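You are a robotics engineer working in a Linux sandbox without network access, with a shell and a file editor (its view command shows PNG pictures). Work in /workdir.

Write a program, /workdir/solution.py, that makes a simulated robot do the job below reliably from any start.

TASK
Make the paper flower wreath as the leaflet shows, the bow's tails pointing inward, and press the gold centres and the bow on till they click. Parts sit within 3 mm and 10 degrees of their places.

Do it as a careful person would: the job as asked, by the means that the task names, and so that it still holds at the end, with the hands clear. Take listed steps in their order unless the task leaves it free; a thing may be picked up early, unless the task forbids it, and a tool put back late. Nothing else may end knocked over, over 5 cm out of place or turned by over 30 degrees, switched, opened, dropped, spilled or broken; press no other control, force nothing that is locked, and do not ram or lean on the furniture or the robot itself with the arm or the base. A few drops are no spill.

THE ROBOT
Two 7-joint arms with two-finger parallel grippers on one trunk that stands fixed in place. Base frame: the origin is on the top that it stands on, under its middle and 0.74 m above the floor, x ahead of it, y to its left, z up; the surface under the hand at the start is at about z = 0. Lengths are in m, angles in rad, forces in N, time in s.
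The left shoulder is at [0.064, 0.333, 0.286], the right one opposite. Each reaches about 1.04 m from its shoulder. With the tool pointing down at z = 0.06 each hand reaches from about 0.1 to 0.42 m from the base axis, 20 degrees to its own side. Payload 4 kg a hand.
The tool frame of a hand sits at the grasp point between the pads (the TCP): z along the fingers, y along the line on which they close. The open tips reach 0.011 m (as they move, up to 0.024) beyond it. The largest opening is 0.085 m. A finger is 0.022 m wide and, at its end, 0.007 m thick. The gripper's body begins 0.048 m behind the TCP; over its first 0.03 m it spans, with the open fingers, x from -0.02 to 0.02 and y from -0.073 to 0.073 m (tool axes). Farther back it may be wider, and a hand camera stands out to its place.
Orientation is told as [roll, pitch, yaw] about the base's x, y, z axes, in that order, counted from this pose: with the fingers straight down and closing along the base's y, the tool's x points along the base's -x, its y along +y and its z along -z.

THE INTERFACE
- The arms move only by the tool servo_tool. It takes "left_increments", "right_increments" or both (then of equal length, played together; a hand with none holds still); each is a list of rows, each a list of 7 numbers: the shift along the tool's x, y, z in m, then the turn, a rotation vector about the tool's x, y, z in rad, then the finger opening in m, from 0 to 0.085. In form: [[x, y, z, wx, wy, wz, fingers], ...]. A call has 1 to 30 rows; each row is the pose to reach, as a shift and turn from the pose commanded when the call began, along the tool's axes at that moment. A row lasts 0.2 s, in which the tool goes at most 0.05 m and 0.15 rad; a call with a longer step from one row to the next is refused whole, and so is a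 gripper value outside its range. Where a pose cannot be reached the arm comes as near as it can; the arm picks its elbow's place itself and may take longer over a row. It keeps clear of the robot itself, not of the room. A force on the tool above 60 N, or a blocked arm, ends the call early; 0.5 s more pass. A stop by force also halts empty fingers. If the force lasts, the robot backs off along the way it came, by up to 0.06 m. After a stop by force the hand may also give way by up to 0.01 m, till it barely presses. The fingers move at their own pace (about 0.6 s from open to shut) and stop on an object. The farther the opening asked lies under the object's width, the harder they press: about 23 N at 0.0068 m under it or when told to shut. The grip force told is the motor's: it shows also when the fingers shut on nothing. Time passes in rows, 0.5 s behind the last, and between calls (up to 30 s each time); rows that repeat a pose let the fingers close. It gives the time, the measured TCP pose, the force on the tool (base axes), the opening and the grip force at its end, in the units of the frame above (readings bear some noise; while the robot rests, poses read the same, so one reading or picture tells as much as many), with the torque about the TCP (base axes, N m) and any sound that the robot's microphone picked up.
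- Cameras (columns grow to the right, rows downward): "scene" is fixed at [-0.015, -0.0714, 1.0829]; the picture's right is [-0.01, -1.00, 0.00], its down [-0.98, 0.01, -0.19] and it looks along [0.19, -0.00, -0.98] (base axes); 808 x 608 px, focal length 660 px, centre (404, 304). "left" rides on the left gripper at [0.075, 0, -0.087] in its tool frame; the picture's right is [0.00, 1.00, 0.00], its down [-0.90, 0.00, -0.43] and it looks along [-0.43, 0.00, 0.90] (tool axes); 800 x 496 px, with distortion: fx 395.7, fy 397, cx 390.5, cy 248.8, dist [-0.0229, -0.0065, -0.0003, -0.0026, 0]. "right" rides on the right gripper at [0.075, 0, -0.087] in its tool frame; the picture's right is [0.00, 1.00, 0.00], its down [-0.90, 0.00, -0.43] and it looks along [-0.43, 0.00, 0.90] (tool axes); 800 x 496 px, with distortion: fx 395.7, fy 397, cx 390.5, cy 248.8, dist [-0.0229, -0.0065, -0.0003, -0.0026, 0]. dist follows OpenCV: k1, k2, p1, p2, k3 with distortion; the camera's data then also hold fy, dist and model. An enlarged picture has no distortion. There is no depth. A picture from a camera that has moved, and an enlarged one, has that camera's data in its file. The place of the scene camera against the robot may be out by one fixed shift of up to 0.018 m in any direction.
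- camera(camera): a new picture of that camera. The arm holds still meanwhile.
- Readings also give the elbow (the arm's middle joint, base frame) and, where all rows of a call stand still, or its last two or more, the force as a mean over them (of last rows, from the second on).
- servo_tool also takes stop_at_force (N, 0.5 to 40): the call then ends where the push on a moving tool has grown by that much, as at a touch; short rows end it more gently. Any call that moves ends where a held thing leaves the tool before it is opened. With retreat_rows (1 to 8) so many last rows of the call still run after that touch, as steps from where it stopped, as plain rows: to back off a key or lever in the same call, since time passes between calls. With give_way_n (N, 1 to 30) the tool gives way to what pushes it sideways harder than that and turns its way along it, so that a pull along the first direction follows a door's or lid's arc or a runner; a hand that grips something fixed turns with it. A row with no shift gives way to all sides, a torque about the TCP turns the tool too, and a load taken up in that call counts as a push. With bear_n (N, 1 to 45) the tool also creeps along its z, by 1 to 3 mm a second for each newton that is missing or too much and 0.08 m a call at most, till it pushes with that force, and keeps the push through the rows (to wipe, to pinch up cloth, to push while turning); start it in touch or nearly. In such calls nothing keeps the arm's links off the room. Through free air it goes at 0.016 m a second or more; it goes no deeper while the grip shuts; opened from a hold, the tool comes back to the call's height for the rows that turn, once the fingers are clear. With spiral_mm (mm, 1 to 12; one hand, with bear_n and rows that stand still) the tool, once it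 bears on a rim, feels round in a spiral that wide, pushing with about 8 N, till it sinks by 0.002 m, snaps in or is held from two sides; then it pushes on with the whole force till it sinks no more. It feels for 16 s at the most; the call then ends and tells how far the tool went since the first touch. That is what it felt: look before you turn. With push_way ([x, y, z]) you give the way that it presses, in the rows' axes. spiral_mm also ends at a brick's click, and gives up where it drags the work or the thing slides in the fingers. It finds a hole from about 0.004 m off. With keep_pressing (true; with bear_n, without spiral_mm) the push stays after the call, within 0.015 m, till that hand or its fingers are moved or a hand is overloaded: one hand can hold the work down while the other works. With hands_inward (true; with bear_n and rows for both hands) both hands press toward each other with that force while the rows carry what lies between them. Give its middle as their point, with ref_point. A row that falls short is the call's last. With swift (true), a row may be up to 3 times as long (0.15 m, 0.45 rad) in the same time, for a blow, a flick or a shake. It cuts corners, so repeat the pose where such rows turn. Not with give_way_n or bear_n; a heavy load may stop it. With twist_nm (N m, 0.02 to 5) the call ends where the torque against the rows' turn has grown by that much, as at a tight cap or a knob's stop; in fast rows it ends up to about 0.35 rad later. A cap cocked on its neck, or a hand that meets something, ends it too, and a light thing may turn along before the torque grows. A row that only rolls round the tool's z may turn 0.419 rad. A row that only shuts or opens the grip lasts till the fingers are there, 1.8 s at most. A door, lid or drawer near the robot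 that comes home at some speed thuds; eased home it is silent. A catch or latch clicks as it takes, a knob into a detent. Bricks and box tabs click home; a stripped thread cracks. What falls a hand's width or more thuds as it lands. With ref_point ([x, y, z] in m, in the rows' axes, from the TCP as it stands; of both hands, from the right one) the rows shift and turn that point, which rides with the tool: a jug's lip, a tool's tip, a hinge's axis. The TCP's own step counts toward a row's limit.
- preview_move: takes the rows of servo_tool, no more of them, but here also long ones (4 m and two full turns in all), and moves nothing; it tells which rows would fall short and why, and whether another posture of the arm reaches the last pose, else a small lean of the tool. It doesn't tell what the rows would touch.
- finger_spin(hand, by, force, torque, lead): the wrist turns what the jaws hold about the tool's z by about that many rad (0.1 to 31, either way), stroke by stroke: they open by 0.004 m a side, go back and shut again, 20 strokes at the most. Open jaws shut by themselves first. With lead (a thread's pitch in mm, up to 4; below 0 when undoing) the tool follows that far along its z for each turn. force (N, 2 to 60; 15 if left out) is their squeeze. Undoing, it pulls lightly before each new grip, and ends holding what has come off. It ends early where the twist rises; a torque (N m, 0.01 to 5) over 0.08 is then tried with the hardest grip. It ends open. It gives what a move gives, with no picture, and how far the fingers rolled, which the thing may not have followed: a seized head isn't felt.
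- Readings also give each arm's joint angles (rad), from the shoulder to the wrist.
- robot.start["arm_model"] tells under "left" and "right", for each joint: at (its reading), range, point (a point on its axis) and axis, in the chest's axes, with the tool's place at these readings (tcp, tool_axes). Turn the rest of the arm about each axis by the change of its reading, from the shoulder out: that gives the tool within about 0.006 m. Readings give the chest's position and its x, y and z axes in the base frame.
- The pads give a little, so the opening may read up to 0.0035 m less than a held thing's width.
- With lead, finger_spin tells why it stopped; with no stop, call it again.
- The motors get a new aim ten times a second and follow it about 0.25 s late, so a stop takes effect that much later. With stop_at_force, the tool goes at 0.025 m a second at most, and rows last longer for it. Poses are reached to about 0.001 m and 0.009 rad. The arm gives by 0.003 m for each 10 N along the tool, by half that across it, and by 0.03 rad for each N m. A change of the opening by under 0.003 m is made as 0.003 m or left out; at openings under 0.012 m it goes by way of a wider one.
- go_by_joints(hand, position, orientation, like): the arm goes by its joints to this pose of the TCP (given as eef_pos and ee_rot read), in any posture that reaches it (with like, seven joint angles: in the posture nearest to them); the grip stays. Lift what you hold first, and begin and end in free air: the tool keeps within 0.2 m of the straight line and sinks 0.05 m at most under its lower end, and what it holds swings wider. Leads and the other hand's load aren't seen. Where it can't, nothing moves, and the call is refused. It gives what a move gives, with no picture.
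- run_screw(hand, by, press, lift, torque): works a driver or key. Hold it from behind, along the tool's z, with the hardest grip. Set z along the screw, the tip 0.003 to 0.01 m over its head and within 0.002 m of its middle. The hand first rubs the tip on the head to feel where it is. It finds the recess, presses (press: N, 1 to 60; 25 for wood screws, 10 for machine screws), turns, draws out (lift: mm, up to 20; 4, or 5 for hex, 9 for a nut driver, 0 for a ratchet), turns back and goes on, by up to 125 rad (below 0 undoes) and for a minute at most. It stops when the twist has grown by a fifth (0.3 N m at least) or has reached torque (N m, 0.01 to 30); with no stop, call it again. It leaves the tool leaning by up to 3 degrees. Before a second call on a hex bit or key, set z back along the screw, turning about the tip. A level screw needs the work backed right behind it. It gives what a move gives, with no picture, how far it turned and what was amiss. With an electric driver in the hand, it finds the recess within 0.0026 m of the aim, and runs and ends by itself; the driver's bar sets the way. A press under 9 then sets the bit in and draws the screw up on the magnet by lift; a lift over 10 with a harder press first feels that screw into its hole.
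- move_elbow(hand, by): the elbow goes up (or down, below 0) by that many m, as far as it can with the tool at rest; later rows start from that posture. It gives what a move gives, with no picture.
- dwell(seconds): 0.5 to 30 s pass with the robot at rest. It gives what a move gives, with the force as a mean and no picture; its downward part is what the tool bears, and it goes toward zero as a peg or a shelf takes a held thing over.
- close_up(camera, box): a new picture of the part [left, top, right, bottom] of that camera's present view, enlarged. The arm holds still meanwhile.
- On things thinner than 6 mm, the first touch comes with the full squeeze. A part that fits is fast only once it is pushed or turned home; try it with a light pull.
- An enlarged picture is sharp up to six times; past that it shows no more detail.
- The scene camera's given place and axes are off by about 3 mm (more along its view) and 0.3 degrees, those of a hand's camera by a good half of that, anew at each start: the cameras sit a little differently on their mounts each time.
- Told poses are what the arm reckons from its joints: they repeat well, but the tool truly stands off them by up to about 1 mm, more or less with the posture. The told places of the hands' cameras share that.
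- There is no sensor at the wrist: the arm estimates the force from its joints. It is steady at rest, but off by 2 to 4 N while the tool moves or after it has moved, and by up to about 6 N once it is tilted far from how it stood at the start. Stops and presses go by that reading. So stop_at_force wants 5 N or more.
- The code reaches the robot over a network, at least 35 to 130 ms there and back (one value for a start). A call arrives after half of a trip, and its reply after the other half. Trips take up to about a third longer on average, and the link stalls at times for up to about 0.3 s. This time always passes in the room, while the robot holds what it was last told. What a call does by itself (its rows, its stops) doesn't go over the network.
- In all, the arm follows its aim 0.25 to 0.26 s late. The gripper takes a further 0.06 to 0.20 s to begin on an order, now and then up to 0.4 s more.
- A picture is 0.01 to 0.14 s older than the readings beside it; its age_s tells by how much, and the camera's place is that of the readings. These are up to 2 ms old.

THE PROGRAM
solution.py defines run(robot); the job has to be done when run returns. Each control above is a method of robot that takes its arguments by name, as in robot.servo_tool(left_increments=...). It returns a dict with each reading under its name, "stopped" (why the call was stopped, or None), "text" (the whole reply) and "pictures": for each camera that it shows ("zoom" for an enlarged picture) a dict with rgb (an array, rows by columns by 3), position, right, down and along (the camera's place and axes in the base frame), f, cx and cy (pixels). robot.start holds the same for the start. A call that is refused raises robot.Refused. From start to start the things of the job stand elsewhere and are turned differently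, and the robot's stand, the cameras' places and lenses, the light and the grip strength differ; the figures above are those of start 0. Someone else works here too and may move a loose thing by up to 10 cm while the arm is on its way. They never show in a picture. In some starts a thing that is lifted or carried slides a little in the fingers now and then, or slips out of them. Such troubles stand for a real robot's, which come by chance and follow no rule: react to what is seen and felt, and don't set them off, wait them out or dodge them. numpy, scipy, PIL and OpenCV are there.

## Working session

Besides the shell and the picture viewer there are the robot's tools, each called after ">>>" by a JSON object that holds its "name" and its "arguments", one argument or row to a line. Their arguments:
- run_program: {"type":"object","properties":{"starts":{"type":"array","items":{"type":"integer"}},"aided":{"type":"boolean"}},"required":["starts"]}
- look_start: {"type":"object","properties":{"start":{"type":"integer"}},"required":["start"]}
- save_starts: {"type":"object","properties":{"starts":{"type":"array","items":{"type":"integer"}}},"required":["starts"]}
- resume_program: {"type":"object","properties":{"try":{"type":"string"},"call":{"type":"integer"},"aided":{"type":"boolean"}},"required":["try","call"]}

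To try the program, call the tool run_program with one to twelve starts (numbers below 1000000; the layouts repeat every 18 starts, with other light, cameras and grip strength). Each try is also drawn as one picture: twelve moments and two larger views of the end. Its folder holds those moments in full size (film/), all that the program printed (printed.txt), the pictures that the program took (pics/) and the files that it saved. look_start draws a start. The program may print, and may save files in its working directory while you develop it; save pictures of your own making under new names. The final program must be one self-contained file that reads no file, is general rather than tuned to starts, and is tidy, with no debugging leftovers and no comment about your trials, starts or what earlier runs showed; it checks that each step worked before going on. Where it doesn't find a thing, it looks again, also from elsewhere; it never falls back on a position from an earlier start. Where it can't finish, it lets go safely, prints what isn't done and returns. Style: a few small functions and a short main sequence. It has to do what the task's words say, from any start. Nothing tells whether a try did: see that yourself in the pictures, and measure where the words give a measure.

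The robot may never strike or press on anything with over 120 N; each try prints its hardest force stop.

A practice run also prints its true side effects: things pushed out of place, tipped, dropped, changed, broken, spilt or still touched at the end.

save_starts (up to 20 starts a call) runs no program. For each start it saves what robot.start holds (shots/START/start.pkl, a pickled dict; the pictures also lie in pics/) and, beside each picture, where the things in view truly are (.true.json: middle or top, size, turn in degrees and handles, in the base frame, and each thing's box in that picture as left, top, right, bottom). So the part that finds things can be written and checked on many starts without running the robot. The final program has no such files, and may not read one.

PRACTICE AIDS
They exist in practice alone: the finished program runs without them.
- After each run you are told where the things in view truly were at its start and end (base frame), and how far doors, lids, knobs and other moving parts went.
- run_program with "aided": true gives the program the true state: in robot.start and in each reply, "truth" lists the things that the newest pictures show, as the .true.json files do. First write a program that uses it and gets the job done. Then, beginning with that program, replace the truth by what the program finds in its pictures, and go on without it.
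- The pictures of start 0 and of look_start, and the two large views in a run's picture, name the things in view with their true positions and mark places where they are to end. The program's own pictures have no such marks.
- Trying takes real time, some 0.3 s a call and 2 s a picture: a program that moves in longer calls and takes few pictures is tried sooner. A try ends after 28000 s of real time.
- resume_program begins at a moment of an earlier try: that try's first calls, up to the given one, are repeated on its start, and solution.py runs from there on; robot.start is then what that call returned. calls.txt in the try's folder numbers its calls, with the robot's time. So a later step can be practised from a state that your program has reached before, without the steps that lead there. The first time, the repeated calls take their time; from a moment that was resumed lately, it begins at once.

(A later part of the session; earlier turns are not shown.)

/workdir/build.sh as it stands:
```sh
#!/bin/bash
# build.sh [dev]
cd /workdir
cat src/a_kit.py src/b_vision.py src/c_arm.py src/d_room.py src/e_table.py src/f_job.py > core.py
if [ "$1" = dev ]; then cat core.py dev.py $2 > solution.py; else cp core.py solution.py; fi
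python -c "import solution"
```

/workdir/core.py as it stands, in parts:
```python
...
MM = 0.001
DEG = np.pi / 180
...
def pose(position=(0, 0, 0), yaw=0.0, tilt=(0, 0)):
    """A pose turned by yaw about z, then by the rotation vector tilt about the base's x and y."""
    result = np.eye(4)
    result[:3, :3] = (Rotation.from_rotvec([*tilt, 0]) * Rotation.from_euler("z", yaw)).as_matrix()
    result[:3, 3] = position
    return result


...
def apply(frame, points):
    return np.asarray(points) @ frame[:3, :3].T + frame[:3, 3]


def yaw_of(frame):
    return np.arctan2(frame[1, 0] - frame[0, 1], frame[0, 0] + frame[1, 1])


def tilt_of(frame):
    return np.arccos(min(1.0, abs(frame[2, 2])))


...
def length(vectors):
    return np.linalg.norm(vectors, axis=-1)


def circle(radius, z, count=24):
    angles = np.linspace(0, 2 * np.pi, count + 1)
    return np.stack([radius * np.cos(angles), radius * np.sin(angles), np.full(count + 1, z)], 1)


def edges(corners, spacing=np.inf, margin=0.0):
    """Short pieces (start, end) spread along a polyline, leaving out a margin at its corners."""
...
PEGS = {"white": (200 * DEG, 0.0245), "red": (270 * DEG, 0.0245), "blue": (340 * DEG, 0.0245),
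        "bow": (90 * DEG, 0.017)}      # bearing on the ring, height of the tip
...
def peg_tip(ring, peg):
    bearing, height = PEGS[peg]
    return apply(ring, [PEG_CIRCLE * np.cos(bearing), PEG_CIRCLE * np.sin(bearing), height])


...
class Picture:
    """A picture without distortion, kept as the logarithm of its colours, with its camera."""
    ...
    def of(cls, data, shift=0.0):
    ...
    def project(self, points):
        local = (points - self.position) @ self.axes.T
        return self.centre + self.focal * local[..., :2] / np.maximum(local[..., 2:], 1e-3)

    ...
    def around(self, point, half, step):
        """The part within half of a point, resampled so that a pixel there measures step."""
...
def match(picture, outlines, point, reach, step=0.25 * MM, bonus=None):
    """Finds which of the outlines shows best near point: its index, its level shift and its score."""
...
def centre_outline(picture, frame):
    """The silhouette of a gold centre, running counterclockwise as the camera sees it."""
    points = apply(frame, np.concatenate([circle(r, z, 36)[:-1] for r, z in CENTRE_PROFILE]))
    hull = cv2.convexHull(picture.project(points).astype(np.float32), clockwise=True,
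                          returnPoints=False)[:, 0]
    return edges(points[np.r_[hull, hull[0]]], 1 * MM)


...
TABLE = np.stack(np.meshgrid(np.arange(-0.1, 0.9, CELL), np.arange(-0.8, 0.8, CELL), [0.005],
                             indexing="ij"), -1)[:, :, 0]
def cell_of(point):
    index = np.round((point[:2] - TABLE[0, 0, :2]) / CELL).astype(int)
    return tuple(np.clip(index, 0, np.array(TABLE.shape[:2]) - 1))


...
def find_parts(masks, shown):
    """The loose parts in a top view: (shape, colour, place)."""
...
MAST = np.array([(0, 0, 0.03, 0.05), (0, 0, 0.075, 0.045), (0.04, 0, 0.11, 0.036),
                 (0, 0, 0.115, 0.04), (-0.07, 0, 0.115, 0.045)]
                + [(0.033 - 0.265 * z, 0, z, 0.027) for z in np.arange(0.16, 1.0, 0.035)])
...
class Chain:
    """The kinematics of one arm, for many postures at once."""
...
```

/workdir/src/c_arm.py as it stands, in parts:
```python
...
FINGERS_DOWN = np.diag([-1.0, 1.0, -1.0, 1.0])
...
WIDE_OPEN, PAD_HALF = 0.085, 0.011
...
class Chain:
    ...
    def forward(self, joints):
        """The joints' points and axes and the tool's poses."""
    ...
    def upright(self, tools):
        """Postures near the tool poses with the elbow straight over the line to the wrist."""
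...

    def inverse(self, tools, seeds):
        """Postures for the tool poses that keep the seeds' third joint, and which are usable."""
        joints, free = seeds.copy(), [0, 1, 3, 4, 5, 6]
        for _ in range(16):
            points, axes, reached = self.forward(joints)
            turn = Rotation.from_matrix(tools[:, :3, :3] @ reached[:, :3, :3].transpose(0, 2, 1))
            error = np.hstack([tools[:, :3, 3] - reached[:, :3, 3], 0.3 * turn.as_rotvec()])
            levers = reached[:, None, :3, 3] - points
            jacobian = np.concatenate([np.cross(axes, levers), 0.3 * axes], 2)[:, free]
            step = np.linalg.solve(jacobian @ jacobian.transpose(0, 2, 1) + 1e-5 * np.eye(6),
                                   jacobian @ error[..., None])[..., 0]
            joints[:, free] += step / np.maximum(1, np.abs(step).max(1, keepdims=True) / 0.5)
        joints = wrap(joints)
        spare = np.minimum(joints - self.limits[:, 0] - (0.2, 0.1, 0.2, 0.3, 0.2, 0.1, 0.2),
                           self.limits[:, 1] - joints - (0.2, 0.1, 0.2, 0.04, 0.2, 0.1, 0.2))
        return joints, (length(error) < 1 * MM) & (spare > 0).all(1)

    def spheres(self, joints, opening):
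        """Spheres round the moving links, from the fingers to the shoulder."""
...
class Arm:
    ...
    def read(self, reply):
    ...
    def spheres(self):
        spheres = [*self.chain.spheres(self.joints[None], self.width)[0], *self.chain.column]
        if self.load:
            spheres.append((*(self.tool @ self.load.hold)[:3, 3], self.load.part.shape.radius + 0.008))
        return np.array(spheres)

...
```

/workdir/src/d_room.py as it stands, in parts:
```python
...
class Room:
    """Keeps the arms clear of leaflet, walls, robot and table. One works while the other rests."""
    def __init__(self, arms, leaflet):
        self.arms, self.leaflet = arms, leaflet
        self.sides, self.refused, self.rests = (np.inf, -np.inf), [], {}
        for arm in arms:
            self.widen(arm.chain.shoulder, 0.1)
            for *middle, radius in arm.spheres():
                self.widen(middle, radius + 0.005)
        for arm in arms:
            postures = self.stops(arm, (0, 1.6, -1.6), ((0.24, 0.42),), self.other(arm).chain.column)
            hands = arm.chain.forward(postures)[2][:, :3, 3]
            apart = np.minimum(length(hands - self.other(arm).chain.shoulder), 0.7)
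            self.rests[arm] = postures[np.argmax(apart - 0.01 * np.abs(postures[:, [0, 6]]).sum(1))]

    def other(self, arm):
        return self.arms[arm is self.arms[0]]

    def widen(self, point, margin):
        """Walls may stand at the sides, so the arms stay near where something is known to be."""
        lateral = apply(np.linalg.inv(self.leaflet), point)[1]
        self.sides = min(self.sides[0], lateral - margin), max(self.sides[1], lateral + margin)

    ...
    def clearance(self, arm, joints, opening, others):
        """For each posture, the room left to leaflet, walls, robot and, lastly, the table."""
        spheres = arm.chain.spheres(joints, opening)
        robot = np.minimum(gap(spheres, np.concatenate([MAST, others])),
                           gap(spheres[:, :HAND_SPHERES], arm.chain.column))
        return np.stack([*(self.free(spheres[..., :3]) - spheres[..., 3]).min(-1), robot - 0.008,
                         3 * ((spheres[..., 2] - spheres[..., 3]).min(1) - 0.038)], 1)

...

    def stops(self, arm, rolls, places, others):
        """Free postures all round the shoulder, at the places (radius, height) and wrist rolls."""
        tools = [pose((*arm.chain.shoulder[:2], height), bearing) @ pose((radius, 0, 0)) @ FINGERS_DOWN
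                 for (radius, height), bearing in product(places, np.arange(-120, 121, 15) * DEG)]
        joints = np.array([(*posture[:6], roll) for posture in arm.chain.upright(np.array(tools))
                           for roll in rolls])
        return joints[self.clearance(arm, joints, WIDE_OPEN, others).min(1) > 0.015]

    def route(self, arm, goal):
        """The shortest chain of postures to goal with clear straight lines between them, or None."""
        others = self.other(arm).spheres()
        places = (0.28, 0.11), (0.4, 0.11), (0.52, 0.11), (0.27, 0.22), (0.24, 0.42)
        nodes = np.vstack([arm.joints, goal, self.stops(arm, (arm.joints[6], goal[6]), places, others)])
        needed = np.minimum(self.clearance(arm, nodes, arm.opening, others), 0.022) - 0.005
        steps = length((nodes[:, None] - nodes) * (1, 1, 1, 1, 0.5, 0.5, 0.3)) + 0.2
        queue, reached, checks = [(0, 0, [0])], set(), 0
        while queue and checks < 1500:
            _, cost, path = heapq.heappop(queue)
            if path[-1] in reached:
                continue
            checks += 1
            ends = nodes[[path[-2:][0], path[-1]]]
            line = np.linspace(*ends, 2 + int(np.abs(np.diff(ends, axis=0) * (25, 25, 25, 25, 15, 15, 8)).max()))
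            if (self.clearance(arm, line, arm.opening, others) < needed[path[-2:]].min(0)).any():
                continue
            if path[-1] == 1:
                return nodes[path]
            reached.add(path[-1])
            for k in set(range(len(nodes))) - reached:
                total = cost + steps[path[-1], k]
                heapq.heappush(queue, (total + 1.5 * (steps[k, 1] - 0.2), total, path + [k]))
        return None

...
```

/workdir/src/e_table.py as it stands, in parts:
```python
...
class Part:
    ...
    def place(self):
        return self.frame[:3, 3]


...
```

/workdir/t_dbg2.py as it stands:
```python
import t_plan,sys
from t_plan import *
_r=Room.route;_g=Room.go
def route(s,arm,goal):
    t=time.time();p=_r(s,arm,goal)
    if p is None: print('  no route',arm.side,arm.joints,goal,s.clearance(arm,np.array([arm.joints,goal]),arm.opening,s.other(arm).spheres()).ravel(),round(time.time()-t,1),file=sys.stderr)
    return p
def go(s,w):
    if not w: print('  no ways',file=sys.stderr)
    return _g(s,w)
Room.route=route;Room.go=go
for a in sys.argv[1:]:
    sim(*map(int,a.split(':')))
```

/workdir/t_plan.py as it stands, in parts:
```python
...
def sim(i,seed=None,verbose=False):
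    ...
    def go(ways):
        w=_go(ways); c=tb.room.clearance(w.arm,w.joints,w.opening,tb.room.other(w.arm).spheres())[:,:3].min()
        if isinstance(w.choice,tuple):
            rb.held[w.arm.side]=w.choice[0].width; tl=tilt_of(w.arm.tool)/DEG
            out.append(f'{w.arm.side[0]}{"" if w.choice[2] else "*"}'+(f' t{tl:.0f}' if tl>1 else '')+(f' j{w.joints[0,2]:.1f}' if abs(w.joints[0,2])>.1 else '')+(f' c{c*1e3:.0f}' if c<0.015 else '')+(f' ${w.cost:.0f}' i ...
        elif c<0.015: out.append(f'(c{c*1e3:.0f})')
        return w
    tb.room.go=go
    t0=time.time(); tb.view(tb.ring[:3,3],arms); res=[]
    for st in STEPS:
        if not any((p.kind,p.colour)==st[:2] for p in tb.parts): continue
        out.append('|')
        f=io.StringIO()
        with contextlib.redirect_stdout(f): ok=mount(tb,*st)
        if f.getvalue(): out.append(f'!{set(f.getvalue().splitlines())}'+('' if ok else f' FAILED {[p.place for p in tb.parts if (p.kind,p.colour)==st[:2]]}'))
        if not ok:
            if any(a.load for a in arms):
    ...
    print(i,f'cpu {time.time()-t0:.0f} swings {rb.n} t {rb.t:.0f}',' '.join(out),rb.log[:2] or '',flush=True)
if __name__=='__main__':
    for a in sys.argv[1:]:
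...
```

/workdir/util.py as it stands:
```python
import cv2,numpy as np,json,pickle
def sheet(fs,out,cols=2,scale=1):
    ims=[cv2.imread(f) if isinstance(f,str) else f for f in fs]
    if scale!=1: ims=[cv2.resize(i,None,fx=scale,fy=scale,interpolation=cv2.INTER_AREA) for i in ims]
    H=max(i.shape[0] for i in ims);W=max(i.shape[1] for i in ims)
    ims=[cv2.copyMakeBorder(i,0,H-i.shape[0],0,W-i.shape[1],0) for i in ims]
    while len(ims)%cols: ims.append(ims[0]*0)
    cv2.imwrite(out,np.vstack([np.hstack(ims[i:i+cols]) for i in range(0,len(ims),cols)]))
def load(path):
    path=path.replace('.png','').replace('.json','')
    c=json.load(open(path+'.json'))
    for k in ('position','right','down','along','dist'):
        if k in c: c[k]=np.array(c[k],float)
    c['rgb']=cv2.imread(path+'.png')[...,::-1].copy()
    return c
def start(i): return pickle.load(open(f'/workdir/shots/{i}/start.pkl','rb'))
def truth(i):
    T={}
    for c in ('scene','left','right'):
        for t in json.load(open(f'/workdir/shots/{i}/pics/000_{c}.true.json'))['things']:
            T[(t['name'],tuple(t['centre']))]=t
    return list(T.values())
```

```bash
cd /workdir && python - <<'E'
p='/workdir/src/d_room.py'
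s=open(p).read()
i=s.index("        for arm in arms:\n            postures = self.stops"); j=s.index("    def other(")
s=s[:i]+'''        for arm in arms:
            other = self.other(arm).chain
            postures = arm.chain.round_about([(0.3, 0.42)], (0, 1.6, -1.6), 5)
            clear = np.minimum(self.clearance(arm, postures, WIDE_OPEN, other.column).min(1), 0.025)
            apart = np.minimum(length(arm.chain.forward(postures)[2][:, :3, 3] - other.shoulder), 0.72)
            self.rests[arm] = postures[np.argmax(20 * clear + apart - 0.01 * np.abs(postures[:, 6]))]

'''+s[j:]
i=s.index("    def stops("); j=s.index("    def route(")
s=s[:i]+s[j:]
s=s.replace('''        nodes = np.vstack([arm.joints, goal, self.stops(arm, (arm.joints[6], goal[6]), places, others)])
''','''        stops = arm.chain.round_about(places, (arm.joints[6], goal[6]), 15)
        stops = stops[self.clearance(arm, stops, arm.opening, others).min(1) > 0.015]
        nodes = np.vstack([arm.joints, goal, stops])
''').replace("(0.24, 0.42)","(0.3, 0.42)")
s=s.replace("spheres = arm.chain.spheres(joints, opening)\n","spheres = arm.chain.spheres(joints, opening)[:, :-2]        # the shoulder stays in its place\n")
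s=s.replace("self.widen(arm.chain.shoulder, 0.1)","self.widen(arm.chain.shoulder, 0.11)")
open(p,'w').write(s)
p='/workdir/src/c_arm.py'
s=open(p).read()
s=s.replace('''    def inverse(self''','''    def round_about(self, places, rolls, degrees):
        """Upright postures every so many degrees round the shoulder, at places (radius, height)."""
        tools = [pose((*self.shoulder[:2], height), bearing * DEG) @ pose((radius, 0, 0)) @ FINGERS_DOWN
                 for (radius, height), bearing in product(places, range(-120, 121, degrees))]
        return np.array([(*joints[:6], roll) for joints in self.upright(np.array(tools)) for roll in rolls])

    def inverse(self''')
open(p,'w').write(s)
p='/workdir/t_plan.py'
s=open(p).read()
s=s.replace("c=tb.room.clearance(w.arm,w.joints,w.opening,tb.room.other(w.arm).spheres())[:,:3].min()","cc=tb.room.clearance(w.arm,w.joints,w.opening,tb.room.other(w.arm).spheres())[:,:3].min(0); c=cc.min(); cn='LWR'[cc.argmin()]").replace("c{c*1e3","{cn}{c*1e3")
s=s.replace("t0=time.time(); tb.view","out.append(str([tb.room.rests[a][[0,6]].round(1).tolist() for a in arms]));t0=time.time(); tb.view")
open(p,'w').write(s)
E
./build.sh; export OMP_NUM_THREADS=1; (python t_dbg2.py 0 1 2 3 4 5 6 7 8 > v/p1.txt 2>&1 & python t_dbg2.py 9 10 11 12 13 14 15 16 17 > v/p2.txt 2>&1; wait); cat v/p1.txt v/p2.txt | awk '!s[$0]++' | cut -c1-260 | head -60
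```

```text
0 cpu 7 swings 43 t 420 [[0.1, 0.0], [-0.9, 0.0]] | l | l | r | r* t6 r | r | r | r | r | l* t24 $7 l | l | l | l | l* t12 l R5 
1 cpu 6 swings 47 t 433 [[0.1, 0.0], [-0.5, 0.0]] | r | r | r | l* t12 l R12 | r | r* t6 r | l | l | l | l | l R11 | l L4 | r 
2 cpu 6 swings 48 t 425 [[-0.0, 0.0], [0.0, 0.0]] | l | l R12 (R11) | r | r | r* t18 $8 r* t12 r R2 (R2) | l | l | l (R14) | r | r | r L13 | r R7 
3 cpu 5 swings 56 t 420 [[-0.0, 0.0], [0.0, 0.0]] | r | l | r | l R3 | r | l R8 | l | l | l | l | r | l | r 
4 cpu 5 swings 44 t 393 [[-0.0, 0.0], [0.0, 0.0]] | l | r | l | l | l | r | r | r | r | r | r | r | l R7 
5 cpu 6 swings 44 t 417 [[-0.0, 0.0], [0.0, 0.0]] | l | l | l | l | l | r | l | l | l | l | r | r | l* t12 j-0.6 $8 l R10 
6 cpu 6 swings 50 t 462 [[-0.0, 0.0], [0.4, 0.0]] | l | l R8 | l* L5 r | r | l | r | l | l | r | r | l | l* r | r 
7 cpu 6 swings 49 t 425 [[-0.0, 0.0], [-0.4, 0.0]] | l | l | r* t24 $7 r | r | r | r | r | l* t18 r | r | r | r | l | r 
8 cpu 6 swings 47 t 394 [[-0.0, 0.0], [-0.3, 0.0]] | l | l R3 | l | l | l | r | l | l j-0.6 R5 | l | l | l | r* t18 r | l 
9 cpu 7 swings 48 t 427 [[-0.0, 0.0], [-0.3, 0.0]] | r | l | l | l | l | r* t24 l | l L10 | l* t12 l R4 | r | r L7 | r | r | l 
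10 cpu 8 swings 63 t 491 [[-0.0, 0.0], [0.6, 0.0]] | l | r* t6 l | l | l | r L15 | l | r* l | l | r* l | r* t12 R3 l | l | l 
11 cpu 6 swings 48 t 410 [[-0.0, 0.0], [-0.1, 0.0]] | l | l* t18 R4 $8 l j-0.6 | l | r | l | l | l | l* t6 R4 l | l | l | l | l | r 
12 cpu 7 swings 51 t 438 [[-0.0, 0.0], [0.0, 0.0]] | r* t12 r | r* t6 R13 r | l | l | l | l | r R14 | l | l | r | r | l | l 
13 cpu 6 swings 53 t 445 [[-0.0, 0.0], [0.0, 0.0]] | r | l | r | r* t6 r | r | l R13 | l | r* t24 R10 $8 r | r L10 | r | r | r | l 
  no route left [1.096 0.873 0.    1.275 0.    0.993 0.509] [ 1.307  1.281  0.     0.408 -0.284  1.308  1.121] [0.136 0.097 0.069 0.044 0.303 0.045 0.03  0.045] 0.1
14 cpu 7 swings 52 t 439 [[0.1, 0.0], [-0.1, 0.0]] | l | r | l | l* t24 l j-0.6 | l | l | r | r | r | r | r | l* t12 l R11 | r 
15 cpu 5 swings 38 t 392 [[-0.0, 0.0], [0.0, 0.0]] | l | l | l | l | r | r* t6 r | l | r | r | r | r | r | r 
16 cpu 7 swings 42 t 398 [[-0.0, 0.0], [-0.2, 0.0]] | l | r | r | l L14 | l | r | r | l | l* t6 l | l | l | l L14 | l 
17 cpu 6 swings 52 t 429 [[-0.0, 0.0], [-0.5, 0.0]] | r* t6 R7 r | l | r | r | r | l | l | l | r | r | r | r | l 
```

```bash
cd /workdir && sed -i 's/places = (0.28, 0.11), (0.4, 0.11), (0.52, 0.11), /places = (0.28, 0.11), (0.4, 0.11), (0.52, 0.11), (0.65, 0.11), /' src/d_room.py && cat > dev.py <<'E'


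# ---- development overlay
np.set_printoptions(precision=3,suppress=True,linewidth=220)
import time as _time, builtins as _b
_N=[0];_C=[0];_T=[0.0];_F=[]
def log(*a):
    if not _F: _F.append(open('log.txt','w'))
    _b.print(*a,file=_F[0],flush=True)
def print(*a):
    log('!!',*a); _b.print(f'[{_C[0]}]',*[str(x)[:200] for x in a])
def fmt(T): return None if T is None else f"({T[0,3]*1e3:.1f},{T[1,3]*1e3:.1f},{T[2,3]*1e3:.1f}) yaw {yaw_of(T)/DEG:.1f} tilt {tilt_of(T)/DEG:.1f}"
def draw(name,picture,lines,point,half,step):
    v=picture.around(point,half,step); im=np.clip(np.exp(v.log)-8,0,255).astype(np.uint8)[...,::-1].copy()
    for a in v.project(lines[:,0]): cv2.circle(im,tuple(np.round(a*16).astype(int).tolist()),14,(0,255,255),-1,cv2.LINE_AA,4)
    cv2.putText(im,f'{_C[0]} {name}',(3,14),0,0.5,(255,255,0)); cv2.imwrite(f'd{_C[0]:04d}_{name}.jpg',im)
class _Spy:
    def __init__(s,r): s.r=r; s.start=r.start; s.Refused=r.Refused
    def __getattr__(s,name):
        def f(**k):
            _C[0]+=1
            try: r=getattr(s.r,name)(**k)
            except s.r.Refused as e: log(_C[0],name,'REFUSED',e,k); raise
            side=k.get('hand') or ('left' if 'left_increments' in k else 'right' if 'right_increments' in k else None)
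            if side:
                p=np.array(r[side+'_eef_pos'])*1e3; a=np.array(r[side+'_ee_rot'])/DEG
                extra={k:v for k,v in r.items() if not k.startswith(('left','right','chest')) and k not in ('text','pictures','time_s','arm_model','truth') and v is not None}
                log(f"  {_C[0]} t{r['time_s']:.0f} {name[:2]} {side[0]} {p.round(1)} {a.round(1)} w {r[side+'_grip_width']*1e3:.1f} g {r[side+'_grasp_force']} F {r[side+'_contact_force']} q {np.array(r[side+'_joint angles']).round(2)} {extra or ''}")
            else: log(f"  {_C[0]} {name} {k}")
            return r
        return f
_run=run
def run(robot): _run(_Spy(robot))
_ex,_ro,_pg,_rp,_fl=exact_pose,rough_pose,find_peg,ring_pose,find_leaflet
def exact_pose(p,s,g):
    f,sh=_ex(p,s,g); log('    exact',fmt(f),round(sh,2)); draw('exact',p,apply(f,s.marks),g[:3,3],s.radius+0.008,(s.radius+0.008)/160); return f,sh
def rough_pose(p,s,g,*a):
    f,sc=_ro(p,s,g,*a); log('    rough',fmt(g),'->',fmt(f),round(float(sc),2))
    if s.marks is None: draw('gold',p,centre_outline(p,f),g[:3,3],0.016,0.1*MM)
    return f,sc
def find_peg(p,g,r):
    t=_pg(p,g,r); log('    peg',g*1e3,None if t is None else t*1e3); draw('peg',p,edges(circle(1*MM,0,10))+(g if t is None else t),g,0.012,0.075*MM); return t
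def ring_pose(p,m):
    f,sc=_rp(p,m); log('    ring',fmt(f),sc); draw('ring',p,np.concatenate([edges(circle(4*MM,0,8))+peg_tip(f,k) for k in PEGS]),m,0.11,0.4*MM); return f,sc
def find_leaflet(p):
    f,sc=_fl(p); log('leaflet',fmt(f),sc); return f,sc
_mount=mount
def mount(table,*a):
    log('=== STEP',a,[f'{p.colour[:2]}{p.kind[:2]}{p.place[0]*1e3:.0f},{p.place[1]*1e3:.0f}' for p in table.parts]); return _mount(table,*a)
_go=Room.go
def _go2(s,ways):
    w=_go(s,ways); c=s.clearance(w.arm,w.joints,w.opening,s.other(w.arm).spheres())[:,:3].min(0)
    log(f'    way {w.arm.side} cost {w.cost:.1f} clear {c*1e3}',(f'width {w.choice[0].width} direct {w.choice[2]}' if isinstance(w.choice,tuple) else '')); return w
Room.go=_go2
_rg=regauge
def regauge(arm):
    d=_rg(arm); log(f'    slid {d*1e3:.1f} hold',fmt(FINGERS_DOWN@arm.load.hold)); return d
E
./build.sh dev
```

```text
(no output)
```

>>> {"name": "run_program", "arguments": {
  "starts": [0,6],
  "aided": true
}}

```text
start 0: the program ran to its end; ended at 548 s after 405 calls; force stops 0; side effects: none; picture: runs/009_start0/film.png
truly, at the start (base frame, m): wreath ring middle [0.314, -0.079, 0.012], turned 179.0 degrees; leaf rosette middle [0.195, 0.174, 0.005], turned 9.0 degrees; large white flower middle [0.265, -0.426, 0.004], turned 17.0 degrees; small white flower middle [0.12, 0.1, 0.003], turned 106.0 degrees; leaf rosette middle [0.131, -0.099, 0.005], turned 125.0 degrees; large red flower middle [0.397, -0.293, 0.004], turned -167.0 degrees; small red flower middle [0.337, -0.494, 0.003], turned -157.0 degrees; leaf rosette middle [0.385, 0.172, 0.005], turned 138.0 degrees; large blue flower middle [0.36, -0.388, 0.004], turned 150.0 degrees; small blue flower middle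 [0.103, 0.003, 0.003], turned -93.0 degrees; gold flower centre middle [0.255, -0.206, 0.006], turned 89.0 degrees; gold flower centre middle [0.16, 0.012, 0.006], turned 146.0 degrees; gold flower centre middle [0.308, -0.252, 0.006], turned 145.0 degrees; purple paper bow middle [0.133, -0.242, 0.006], turned -108.0 degrees; wreath leaflet middle [0.58, -0.145, 0.133], turned -94.0 degrees; blue snowflake t-shirt middle [0.376, -0.796, 0.024], its own corners (two of the hem, then the upper outer ends) [[0.353, -0.781, 0.002], [0.298, -0.754, 0.003], [0.314, -0.738, 0.004], [0.444, -0.819, 0.001]], the middle of its top edge [0.342, -0.681, 0.002], 26% lying open
truly, at the end (base frame, m): wreath ring middle [0.313, -0.079, 0.012], turned 180.0 degrees; leaf rosette middle [0.247, -0.055, 0.014], turned 0.0 degrees; large white flower middle [0.38, -0.056, 0.016], turned 91.0 degrees; small white flower middle [0.38, -0.056, 0.018], turned 60.0 degrees; leaf rosette middle [0.314, -0.009, 0.014], turned 180.0 degrees; large red flower middle [0.314, -0.008, 0.016], turned -89.0 degrees; small red flower middle [0.313, -0.009, 0.018], turned -120.0 degrees; leaf rosette middle [0.38, -0.056, 0.014], turned 120.0 degrees; large blue flower middle [0.247, -0.055, 0.016], turned -90.0 degrees; small blue flower middle [0.247, -0.055, 0.018], turned -121.0 degrees; gold flower centre middle [0.38, -0.055, 0.025], turned 129.0 degrees; gold flower centre middle [0.313, -0.008, 0.025], turned 165.0 degrees; gold flower centre middle [0.247, -0.055, 0.025], turned -175.0 degrees; purple paper bow middle [0.313, -0.142, 0.015], turned 179.0 degrees; wreath leaflet middle [0.58, -0.145, 0.133], turned -94.0 degrees
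[201] red small: the part left the fingers
[405] The wreath is done.

start 6: the program ran to its end; ended at 488 s after 286 calls; force stops 0; side effects: none; picture: runs/009_start6/film.png
truly, at the start (base frame, m): wreath ring middle [0.251, 0.19, 0.012], turned 126.0 degrees; leaf rosette middle [0.712, 0.212, 0.005], turned 173.0 degrees; large white flower middle [-0.001, 0.179, 0.004], turned 163.0 degrees; small white flower middle [0.632, 0.405, 0.003], turned -169.0 degrees; leaf rosette middle [0.227, -0.163, 0.005], turned -44.0 degrees; large red flower middle [0.575, 0.231, 0.004], turned 143.0 degrees; small red flower middle [0.335, 0.017, 0.003], turned 107.0 degrees; leaf rosette middle [0.511, 0.31, 0.005], turned -91.0 degrees; large blue flower middle [0.137, 0.041, 0.004], turned 135.0 degrees; small blue flower middle [0.385, 0.104, 0.003], turned 125.0 degrees; gold flower centre middle [0.371, 0.493, 0.006], turned -7.0 degrees; gold flower centre middle [0.464, 0.176, 0.006], turned 153.0 degrees; gold flower centre middle [0.458, 0.242, 0.006], turned 55.0 degrees; purple paper bow middle [0.254, -0.068, 0.006], turned 57.0 degrees; wreath leaflet middle [0.541, -0.02, 0.133], turned -134.0 degrees
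truly, at the end (base frame, m): wreath ring middle [0.252, 0.19, 0.012], turned 126.0 degrees; leaf rosette middle [0.232, 0.259, 0.014], turned 6.0 degrees; large white flower middle [0.311, 0.151, 0.016], turned 98.0 degrees; small white flower middle [0.632, 0.405, 0.003], turned -169.0 degrees; leaf rosette middle [0.309, 0.232, 0.014], turned 66.0 degrees; large red flower middle [0.309, 0.233, 0.016], turned 97.0 degrees; small red flower middle [0.335, 0.017, 0.003], turned 107.0 degrees; leaf rosette middle [0.311, 0.151, 0.014], turned -114.0 degrees; large blue flower middle [0.232, 0.259, 0.016], turned 158.0 degrees; small blue flower middle [0.385, 0.104, 0.003], turned 125.0 degrees; gold flower centre middle [0.371, 0.493, 0.006], turned -7.0 degrees; gold flower centre middle [0.464, 0.176, 0.006], turned 153.0 degrees; gold flower centre middle [0.458, 0.242, 0.006], turned 55.0 degrees; purple paper bow middle [0.254, -0.068, 0.006], turned 57.0 degrees; wreath leaflet middle [0.541, -0.02, 0.133], turned -134.0 degrees
[130] green leaf: it is nowhere to be seen
[286] white small: no arm can get there
[286] white small: no arm can get there
[286] white small: no arm can get there
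[286] white small: no arm can get there
[286] white small: no arm can get there
[286] white small: no arm can get there
[286] white small: no arm can get there
[286] white small: no arm can get there
[286] white small: no arm can get there
[286] white small: no arm can get there
[286] Not done: [('small', 'white', 'white'), ('small', 'red', 'red'), ('small', 'blue', 'blue'), ('centre', 'gold', 'white'), ('centre', 'gold', 'red'), ('centre', 'gold', 'blue'), ('bow', 'purple', 'bow')]
```

View /workdir/runs/009_start0/film.png

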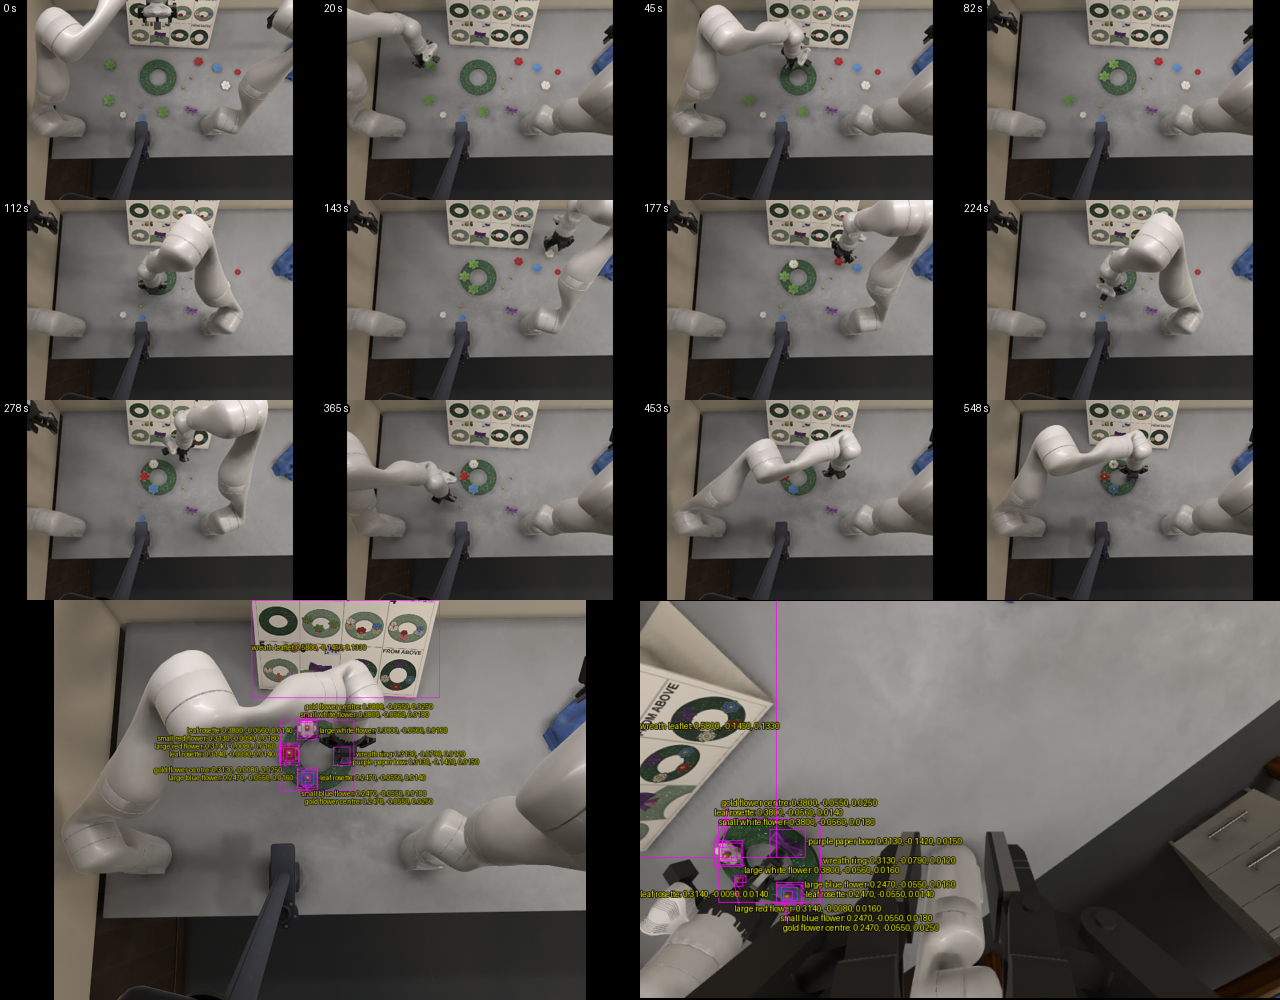

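```bash
cd /workdir && awk '/=== STEP \(.small., .red/,/=== STEP \(.small., .blue/' runs/009_start0/log.txt | sed 's/ q \[[^]]*\]//' | cut -c1-230 | head -60; echo; grep -n 'STEP\|way \|!!\|leaflet\|ring' runs/009_start6/log.txt | cut -c1-200 | head -90
```

```text
=== STEP ('small', 'red', 'red') ['goce257,-205', 'resm339,-492', 'goce308,-252', 'goce164,12', 'whsm60,73', 'blsm106,3']
  188 t259 se r [381.4 -56.8  74.9] [  1.2  -0.5 -60.2] w 42.9 g 0.1 F [-1.2, -0.5, -1.5] 
  189 t262 go r [ 432.3 -296.5   74.9] [  0.6  -0.3 -90.1] w 42.9 g 0.1 F [-1.5, -0.4, 0.0] 
  190 t264 go r [ 339.2 -492.7   75.1] [   0.     0.2 -119.9] w 42.9 g 0.1 F [-1.1, -0.4, -0.7] 
    way right cost 0.4 clear [127.632 114.084 202.664] width 0.0316 direct True
  191 camera {'camera': 'right'}
    rough (339.5,-492.5,0.0) yaw 0.0 tilt 0.0 -> (337.2,-494.4,0.0) yaw 24.0 tilt 0.0 0.71
  192 close_up {'camera': 'right', 'box': [309, 204, 467, 301]}
    rough (337.2,-494.4,0.0) yaw 24.0 tilt 0.0 -> (337.1,-494.6,0.0) yaw 24.0 tilt 0.0 0.85
    exact (336.9,-494.8,-0.3) yaw 23.5 tilt 0.1 1.0
  193 t267 go r [ 337.  -494.5   74.9] [  0.1   0.1 -96.6] w 42.9 g 0.1 F [-1.0, -1.1, 0.7] 
    way right cost 0.3 clear [150.69  111.62  198.576] width 0.0316 direct True
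  194 camera {'camera': 'right'}
    rough (336.9,-494.8,-0.3) yaw 23.5 tilt 0.0 -> (336.9,-494.3,-0.3) yaw 23.5 tilt 0.0 0.71
  195 close_up {'camera': 'right', 'box': [309, 197, 468, 296]}
    rough (336.9,-494.3,-0.3) yaw 23.5 tilt 0.0 -> (336.6,-494.5,-0.3) yaw 23.5 tilt 0.0 0.85
    exact (336.7,-494.8,-0.5) yaw 23.5 tilt 0.0 1.0
  196 t269 se r [ 336.4 -494.6   45.4] [  0.1   0.1 -96.7] w 42.9 g 0.1 F [-2.1, -0.1, 1.0] 
  197 t271 se r [ 336.8 -494.9   25. ] [  0.1   0.1 -96.7] w 42.9 g 0.0 F [-1.7, -0.6, -0.2] 
  198 t272 se r [ 336.8 -494.8   24.9] [  0.1   0.1 -96.7] w 31.2 g 8.3 F [-1.7, -0.5, -0.2] 
  199 t274 se r [ 337.1 -494.7   75.2] [  0.1   0.1 -96.7] w 31.2 g 9.1 F [-0.6, -0.8, 0.1] 
  200 t277 go r [ 416.8 -283.6   74.8] [  0.2   0.4 -78.8] w 31.2 g 8.8 F [-1.9, -0.9, -0.2] 
  201 t278 go r [ 406.4 -190.3   74.8] [ -0.1   0.  -71.9] w 26.7 g 0.0 F [-0.6, -1.7, 0.0] {'stopped': 'stopped (right hand): the held thing left the tool; the commanded pose is now the measured one', 'stopped (right hand)': 'the
!! red small: the part left the fingers
  202 camera {'camera': 'scene'}
  203 t282 go r [ 340.2 -492.4  239.7] [  -0.1    0.  -119.8] w 26.7 g 0.0 F [-0.2, -1.3, -0.2] 
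    way right cost 0.3 clear [218.358 114.581 206.95 ] 
  204 camera {'camera': 'right'}
  205 t284 go r [ 388.4 -341.7  240. ] [ -0.2  -0.2 -89.8] w 26.7 g 0.1 F [-1.6, -0.2, 1.5] 
    way right cost 0.1 clear [141.737 201.247 211.638] 
  206 camera {'camera': 'right'}
  207 t286 go r [ 313.8 -549.1  225.6] [   0.   -19.9 -120. ] w 26.7 g 0.1 F [-0.8, -0.1, -0.2] 
    way right cost 0.8 clear [218.425  95.558 214.627] 
  208 camera {'camera': 'right'}
  209 t291 go r [ 273.2 -540.7  419.8] [  0.    0.2 135.2] w 26.7 g 0.0 F [-1.1, 1.2, -0.6] 
  210 t294 go l [ 340.  -180.7  239.2] [ -0.1   0.1 120.1] w 58.8 g 0.1 F [0.0, -0.7, 0.2] 
    way left cost 0.3 clear [189.905  88.334 168.793] 
  211 camera {'camera': 'left'}
  212 t296 go r [ 273.3 -540.9  419.8] [  0.    0.2 135.3] w 26.7 g 0.2 F [-1.0, 0.9, -0.5] 
  213 t298 se l [ 340.3 -180.3  239.7] [ -0.1   0.1 120.1] w 42.0 g 0.0 F [0.2, -0.8, 0.2] 
  214 t299 go l [ 412.7 -208.3   74.9] [  0.    0.  120.1] w 42.0 g 0.1 F [1.1, -2.8, 0.2] 
    way left cost 0.8 clear [ 26.721  95.499 205.202] width 0.0316 direct True
  215 camera {'camera': 'left'}
    rough (412.6,-208.1,0.0) yaw 0.0 tilt 0.0 -> (414.0,-208.5,0.0) yaw -9.0 tilt 0.0 0.71
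  216 close_up {'camera': 'left', 'box': [308, 197, 468, 296]}
    rough (414.0,-208.5,0.0) yaw -9.0 tilt 0.0 -> (412.9,-208.2,0.0) yaw -9.0 tilt 0.0 0.82
    exact (412.6,-207.7,-1.0) yaw -8.4 tilt 0.1 1.0
  217 t301 go r [ 273.3 -540.9  419.8] [  0.    0.2 135.3] w 26.7 g 0.1 F [-0.9, 1.0, -0.4] 
  218 t302 go l [ 412.5 -207.8   74.6] [ -0.1   0.1 111.8] w 42.0 g 0.0 F [0.5, -0.5, 0.0] 
    way left cost 0.8 clear [ 24.6    95.467 205.236] width 0.0316 direct True
  219 camera {'camera': 'left'}
    rough (412.6,-207.7,-1.0) yaw -8.4 tilt 0.0 -> (412.8,-208.2,-1.0) yaw -8.4 tilt 0.0 0.72
  220 close_up {'camera': 'left', 'box': [311, 197, 470, 296]}
    rough (412.8,-208.2,-1.0) yaw -8.4 tilt 0.0 -> (412.6,-207.7,-1.0) yaw -8.4 tilt 0.0 0.81
    exact (412.6,-207.5,-1.3) yaw -8.4 tilt 0.1 1.0
  221 t304 se l [ 412.1 -207.4   43.9] [ -0.1   0.1 111.8] w 42.0 g 0.0 F [3.1, -0.9, -0.6] 
  222 t306 se l [ 412.6 -207.3   24. ] [ -0.1   0.1 111.8] w 42.0 g 0.0 F [2.2, -0.9, -0.6] 
  223 t308 se l [ 412.6 -207.4   24.1] [ -0.1   0.1 111.8] w 31.2 g 6.5 F [2.1, -0.9, -0.6] 
  224 t310 se l [ 412.7 -207.4   75. ] [ -0.1   0.1 111.8] w 31.2 g 6.2 F [1.5, -1.8, -1.1] 
  225 t311 go r [ 273.3 -540.9  419.8] [  0.    0.2 135.3] w 26.7 g 0.0 F [-1.0, 1.0, -0.4] 

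1:leaflet (480.0,42.0,0.0) yaw -44.0 tilt 0.0 1.031172
5:    way right cost 0.1 clear [276.368  94.547  57.537] 
8:    ring (252.2,191.6,0.0) yaw 126.5 tilt 0.0 0.93094516
10:=== STEP ('leaf', 'green', 'white') ['rela579,232', 'grle516,312', 'goce460,242', 'resm335,18', 'blsm386,105', 'blla137,43', 'whsm635,403', 'whla1,181']
14:    way left cost 0.5 clear [100.554  41.557 278.861] width 0.0507 direct True
21:    way left cost 0.2 clear [104.013  45.683 278.635] width 0.0507 direct True
32:    way left cost 0.2 clear [134.077 276.302 167.723] 
56:=== STEP ('leaf', 'green', 'red') ['rela579,232', 'resm335,18', 'blsm386,105', 'blla137,43', 'whla1,181', 'whsm635,403', 'goce463,175', 'goce460,242']
59:    way left cost 0.2 clear [286.53  242.301 172.138] 
62:    way left cost 0.1 clear [155.423 188.292 241.589] 
65:    way left cost 0.9 clear [314.989 329.57   80.359] 
70:    way left cost 1.6 clear [541.397 292.582  39.172] 
75:    way right cost 1.1 clear [ 84.39  104.209  88.988] 
79:    way right cost 0.1 clear [ 85.947  98.395 139.141] 
84:    way right cost 0.8 clear [123.665  29.361 120.154] 
91:    way left cost 0.7 clear [ 53.89  119.366  40.258] width 0.0507 direct True
98:    way left cost 0.3 clear [ 62.029 118.415  41.947] width 0.0507 direct True
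109:    way left cost 0.4 clear [186.316 213.92  139.972] 
133:=== STEP ('leaf', 'green', 'blue') ['blsm386,105', 'blla137,43', 'goce370,494', 'whla-0,173', 'rela579,232', 'goce463,175', 'goce460,242', 'whsm635,403', 'resm335,18', 'pubo244,-63', 'whsm445,-209
136:    way left cost 0.2 clear [347.612 247.126  73.287] 
139:    way left cost 0.1 clear [310.211  94.383 190.575] 
143:    way left cost 1.2 clear [428.377 312.816  39.241] 
147:    way left cost 1.1 clear [296.226  81.042 230.063] 
152:    way left cost 1.4 clear [541.573 289.813  40.356] 
157:    way right cost 0.9 clear [237.809  62.503 103.462] 
161:    way left cost 0.2 clear [148.236 190.752 219.157] 
165:    way left cost 1.1 clear [372.09   78.519  40.029] 
171:    way left cost 1.1 clear [545.258 186.582 127.197] 
175:    way left cost 1.2 clear [405.378 209.95   41.024] 
179:    way right cost 0.2 clear [102.544  92.69  148.576] 
183:    way left cost 1.0 clear [191.983  57.964 272.451] 
186:    way left cost 0.2 clear [ 89.686 120.186 268.488] 
190:    way right cost 0.2 clear [ 97.457  74.914 250.28 ] 
195:    way left cost 1.1 clear [548.307  41.09  187.044] 
200:    way right cost 0.9 clear [304.351  75.027  42.631] 
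202:!! green leaf: it is nowhere to be seen
206:    way left cost 0.2 clear [349.226 277.831  94.452] 
210:    way left cost 0.1 clear [215.634 239.466 243.696] 
215:    way left cost 1.1 clear [424.519 314.176  41.815] 
221:    way left cost 1.4 clear [522.753 143.108  44.07 ] 
225:    way left cost 0.1 clear [545.181 132.392  94.475] 
231:    way left cost 0.5 clear [123.693 149.214 263.479] 
235:    way left cost 1.0 clear [262.291 291.919  39.716] 
242:    way left cost 1.7 clear [541.306 291.229  38.747] 
247:    way right cost 0.9 clear [155.062  40.757  86.469] 
251:    way left cost 0.2 clear [ 91.198 125.849 111.382] 
254:    way left cost 0.8 clear [ 91.928  75.169 262.827] 
259:    way left cost 5.6 clear [  6.788  18.81  276.346] width 0.0507 direct False
266:    way left cost 5.6 clear [  2.175  22.727 276.337] width 0.0507 direct False
278:    way left cost 2.8 clear [ 92.978 267.682 117.134] 
287:    way right cost 0.4 clear [101.537  92.444  80.07 ] width 0.0507 direct True
298:    way right cost 0.3 clear [253.474 103.147  45.096] 
322:=== STEP ('large', 'white', 'white') ['whsm445,-209', 'goce370,494', 'whla0,181', 'blsm386,105', 'blla137,43', 'goce460,242', 'goce463,175', 'whsm635,403', 'rela579,232', 'resm335,18', 'pubo244,-6
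326:    way right cost 0.5 clear [325.631  88.807  33.683] width 0.0452 direct True
333:    way right cost 0.4 clear [325.693  88.695  33.986] width 0.0452 direct True
345:    way right cost 0.2 clear [132.383  98.969  84.878] 
369:=== STEP ('large', 'red', 'red') ['whsm445,-209', 'goce370,494', 'blsm386,105', 'blla137,43', 'goce460,242', 'goce463,175', 'whsm635,403', 'rela579,232', 'resm335,18', 'pubo244,-63']
373:    way left cost 1.0 clear [ 36.256 111.445 274.924] width 0.0452 direct True
380:    way left cost 0.4 clear [ 35.391 113.891 274.697] width 0.0452 direct True
391:    way left cost 0.2 clear [183.659 286.091 142.167] 
415:=== STEP ('large', 'blue', 'blue') ['whsm445,-209', 'goce370,494', 'blsm386,105', 'blla137,43', 'whsm635,403', 'resm335,18', 'pubo244,-63', 'goce460,242', 'goce463,175']
420:    way right cost 1.6 clear [175.855  87.392  19.617] width 0.0452 direct True
427:    way right cost 1.2 clear [180.979  87.248  18.974] width 0.0452 direct True
438:    way right cost 0.2 clear [251.136 100.81   46.368] 
462:=== STEP ('small', 'white', 'white') ['whsm445,-209', 'goce370,494', 'blsm386,105', 'whsm635,403', 'resm335,18', 'pubo244,-63', 'goce460,242', 'goce463,175']
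463:!! white small: no arm can get there
464:!! white small: no arm can get there
465:!! white small: no arm can get there
466:!! white small: no arm can get there
467:!! white small: no arm can get there
468:!! white small: no arm can get there
469:!! white small: no arm can get there
470:!! white small: no arm can get there
471:!! white small: no arm can get there
472:!! white small: no arm can get there
473:!! Not done: [('small', 'white', 'white'), ('small', 'red', 'red'), ('small', 'blue', 'blue'), ('centre', 'gold', 'white'), ('centre', 'gold', 'red'), ('centre', 'gold', 'blue'), ('bow', 'purple',
```

```bash
cd /workdir && cat >> dev.py <<'E'
_tv=top_view
def top_view(picture,leaflet,spheres):
    import pickle
    m,shown=_tv(picture,leaflet,spheres)
    with open(f'tv{_C[0]:04d}.pkl','wb') as f: pickle.dump((picture.position,leaflet,spheres),f)
    return m,shown
E
cat > t_top.py <<'E'
import sys,re,glob
from util import *
exec(open('core.py').read())
def state(run,call):
    """joints and widths at a call, from the log"""
    s=start(int(run.split('start')[1])%18); st={k:(np.array(s[k+'_joint angles']),0.085) for k in('left','right')}
    for l in open(f'runs/{run}/log.txt'):
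        m=re.match(r'  (\d+) t\d+ \w\w (\w) .* w ([\d.]+) g .* q \[([^]]*)\]',l)
        if m and int(m[1])<=call: st['left' if m[2]=='l' else 'right']=(np.array(m[4].split(),float),float(m[3])/1e3)
        m=re.match(r'leaflet \(([-\d.]+),([-\d.]+),.*yaw ([-\d.]+)',l)
        if m: L=pose((float(m[1])/1e3,float(m[2])/1e3,0),float(m[3])*DEG)
    sp=[MAST]
    for k,(q,w) in st.items(): c=Chain(s,k); sp+=[c.spheres(q[None],w)[0],c.column]
    return L,np.concatenate(sp)
def pic(run,call): return Picture.of(load(glob.glob(f'runs/{run}/pics/{call:03d}_*.png')[0]))
COL={'green':(0,255,0),'gold':(0,255,255),'purple':(255,0,255),'red':(0,0,255),'blue':(255,128,0),'white':(255,255,255)}
def show(run,call):
    L,sp=state(run,call); p=pic(run,call); masks,shown=top_view(p,L,sp)
    im=cv2.remap(np.clip(np.exp(p.log)-8,0,255).astype(np.uint8)[...,::-1].copy(),p.project(TABLE).astype(np.float32),None,cv2.INTER_LINEAR)
    im[~shown]//=3
    for k,m in masks.items(): im[m&~(cv2.erode(m.astype('u1'),np.ones((3,3)))>0)]=COL[k]
    for k,c,pl in find_parts(masks,shown): cv2.circle(im,tuple(int(v) for v in cell_of(pl)[::-1]),22,(0,128,255),1)
    im=im[::-1,::-1][40:,100:700].copy(); cv2.putText(im,f'{run} {call}',(3,14),0,0.5,(255,255,0)); return im
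if __name__=='__main__':
    sheet([show(*a.split(':')[:1],int(a.split(':')[1])) for a in sys.argv[1:]],'v/a.png',3)
E
ls runs/009_start0/pics | head -8; grep -n 'camera {' runs/009_start6/log.txt | head -24 | tr '\n' ' '; python t_top.py 009_start0:202 009_start0:204 009_start0:206
```

```text
000_left.json
000_left.png
000_right.json
000_right.png
000_scene.json
000_scene.png
001_scene.json
001_scene.png
2:  1 camera {'camera': 'scene'} 6:  4 camera {'camera': 'right'} 9:  6 camera {'camera': 'scene'} 15:  10 camera {'camera': 'left'} 22:  13 camera {'camera': 'left'} 57:  31 camera {'camera': 'scene'} 60:  33 camera {'camera': 'left'} 63:  35 camera {'camera': 'left'} 66:  37 camera {'camera': 'left'} 71:  41 camera {'camera': 'left'} 76:  45 camera {'camera': 'right'} 80:  48 camera {'camera': 'right'} 85:  52 camera {'camera': 'right'} 92:  58 camera {'camera': 'left'} 99:  61 camera {'camera': 'left'} 134:  79 camera {'camera': 'scene'} 137:  81 camera {'camera': 'left'} 140:  83 camera {'camera': 'left'} 144:  86 camera {'camera': 'left'} 148:  89 camera {'camera': 'left'} 153:  93 camera {'camera': 'left'} 158:  97 camera {'camera': 'right'} 162:  100 camera {'camera': 'left'} 166:  103 camera {'camera': 'left'} Traceback (most recent call last):
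  File "/workdir/t_top.py", line 25, in <module>
    sheet([show(*a.split(':')[:1],int(a.split(':')[1])) for a in sys.argv[1:]],'v/a.png',3)
           ~~~~^^^^^^^^^^^^^^^^^^^^^^^^^^^^^^^^^^^^^^^^
  File "/workdir/t_top.py", line 18, in show
    L,sp=state(run,call); p=pic(run,call); masks,shown=top_view(p,L,sp)
                            ~~~^^^^^^^^^^
  File "/workdir/t_top.py", line 15, in pic
    def pic(run,call): return Picture.of(load(glob.glob(f'runs/{run}/pics/{call:03d}_*.png')[0]))
                                              ~~~~~~~~~~~~~~~~~~~~~~~~~~~~~~~~~~~~~~~~~~~~~~^^^
IndexError: list index out of range
```

```bash
cd /workdir && ls runs/009_start0/pics/*.png | wc -l; ls runs/009_start0/pics/*.png | sed -n '4,12p;60,70p' | xargs -n1 basename | tr '\n' ' '; grep -c 'camera {\|close_up {' runs/009_start0/log.txt; cat runs/009_start0/pics/001_scene.json | head -c 600; du -sh runs; df -h /workdir | tail -1
```

```text
131
001_scene.png 006_left.png 007_zoom.png 008_scene.png 013_left.png 014_zoom.png 017_left.png 018_zoom.png 027_zoom.png 189_zoom.png 192_zoom.png 195_right.png 196_zoom.png 199_right.png 200_zoom.png 206_zoom.png 207_zoom.png 211_zoom.png 214_zoom.png 217_zoom.png 128
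{"position": [-0.015, -0.0714, 1.0829], "right": [-0.0135, -0.9999, 0.0], "down": [-0.9807, 0.0132, -0.1948], "along": [0.1948, -0.0026, -0.9808], "f": 659.5, "cx": 404.0, "cy": 304.0, "age_s": 0.132}214M	runs
/dev/vda        252G  1.7G   80G   3% /
```

```bash
cd /workdir && python - <<'E'
s=open('t_top.py').read()
s=s.replace("def pic(run,call): return Picture.of(load(glob.glob(f'runs/{run}/pics/{call:03d}_*.png')[0]))","""def piccalls(run):
    calls=[int(m[1]) for l in open(f'runs/{run}/log.txt') if (m:=re.match(r'  (\\d+) (camera|close_up) ',l))]
    fs=sorted(f for f in glob.glob(f'runs/{run}/pics/*.png') if '/000_' not in f); return dict(zip(calls,fs))
def pic(run,call): return Picture.of(load(piccalls(run)[call]))""")
open('t_top.py','w').write(s)
E
python t_top.py 009_start0:202 009_start0:204 009_start0:206 009_start6:6 009_start6:4 009_start6:35 009_start6:45 009_start6:48 009_start6:83
```

```text
(no output)
```

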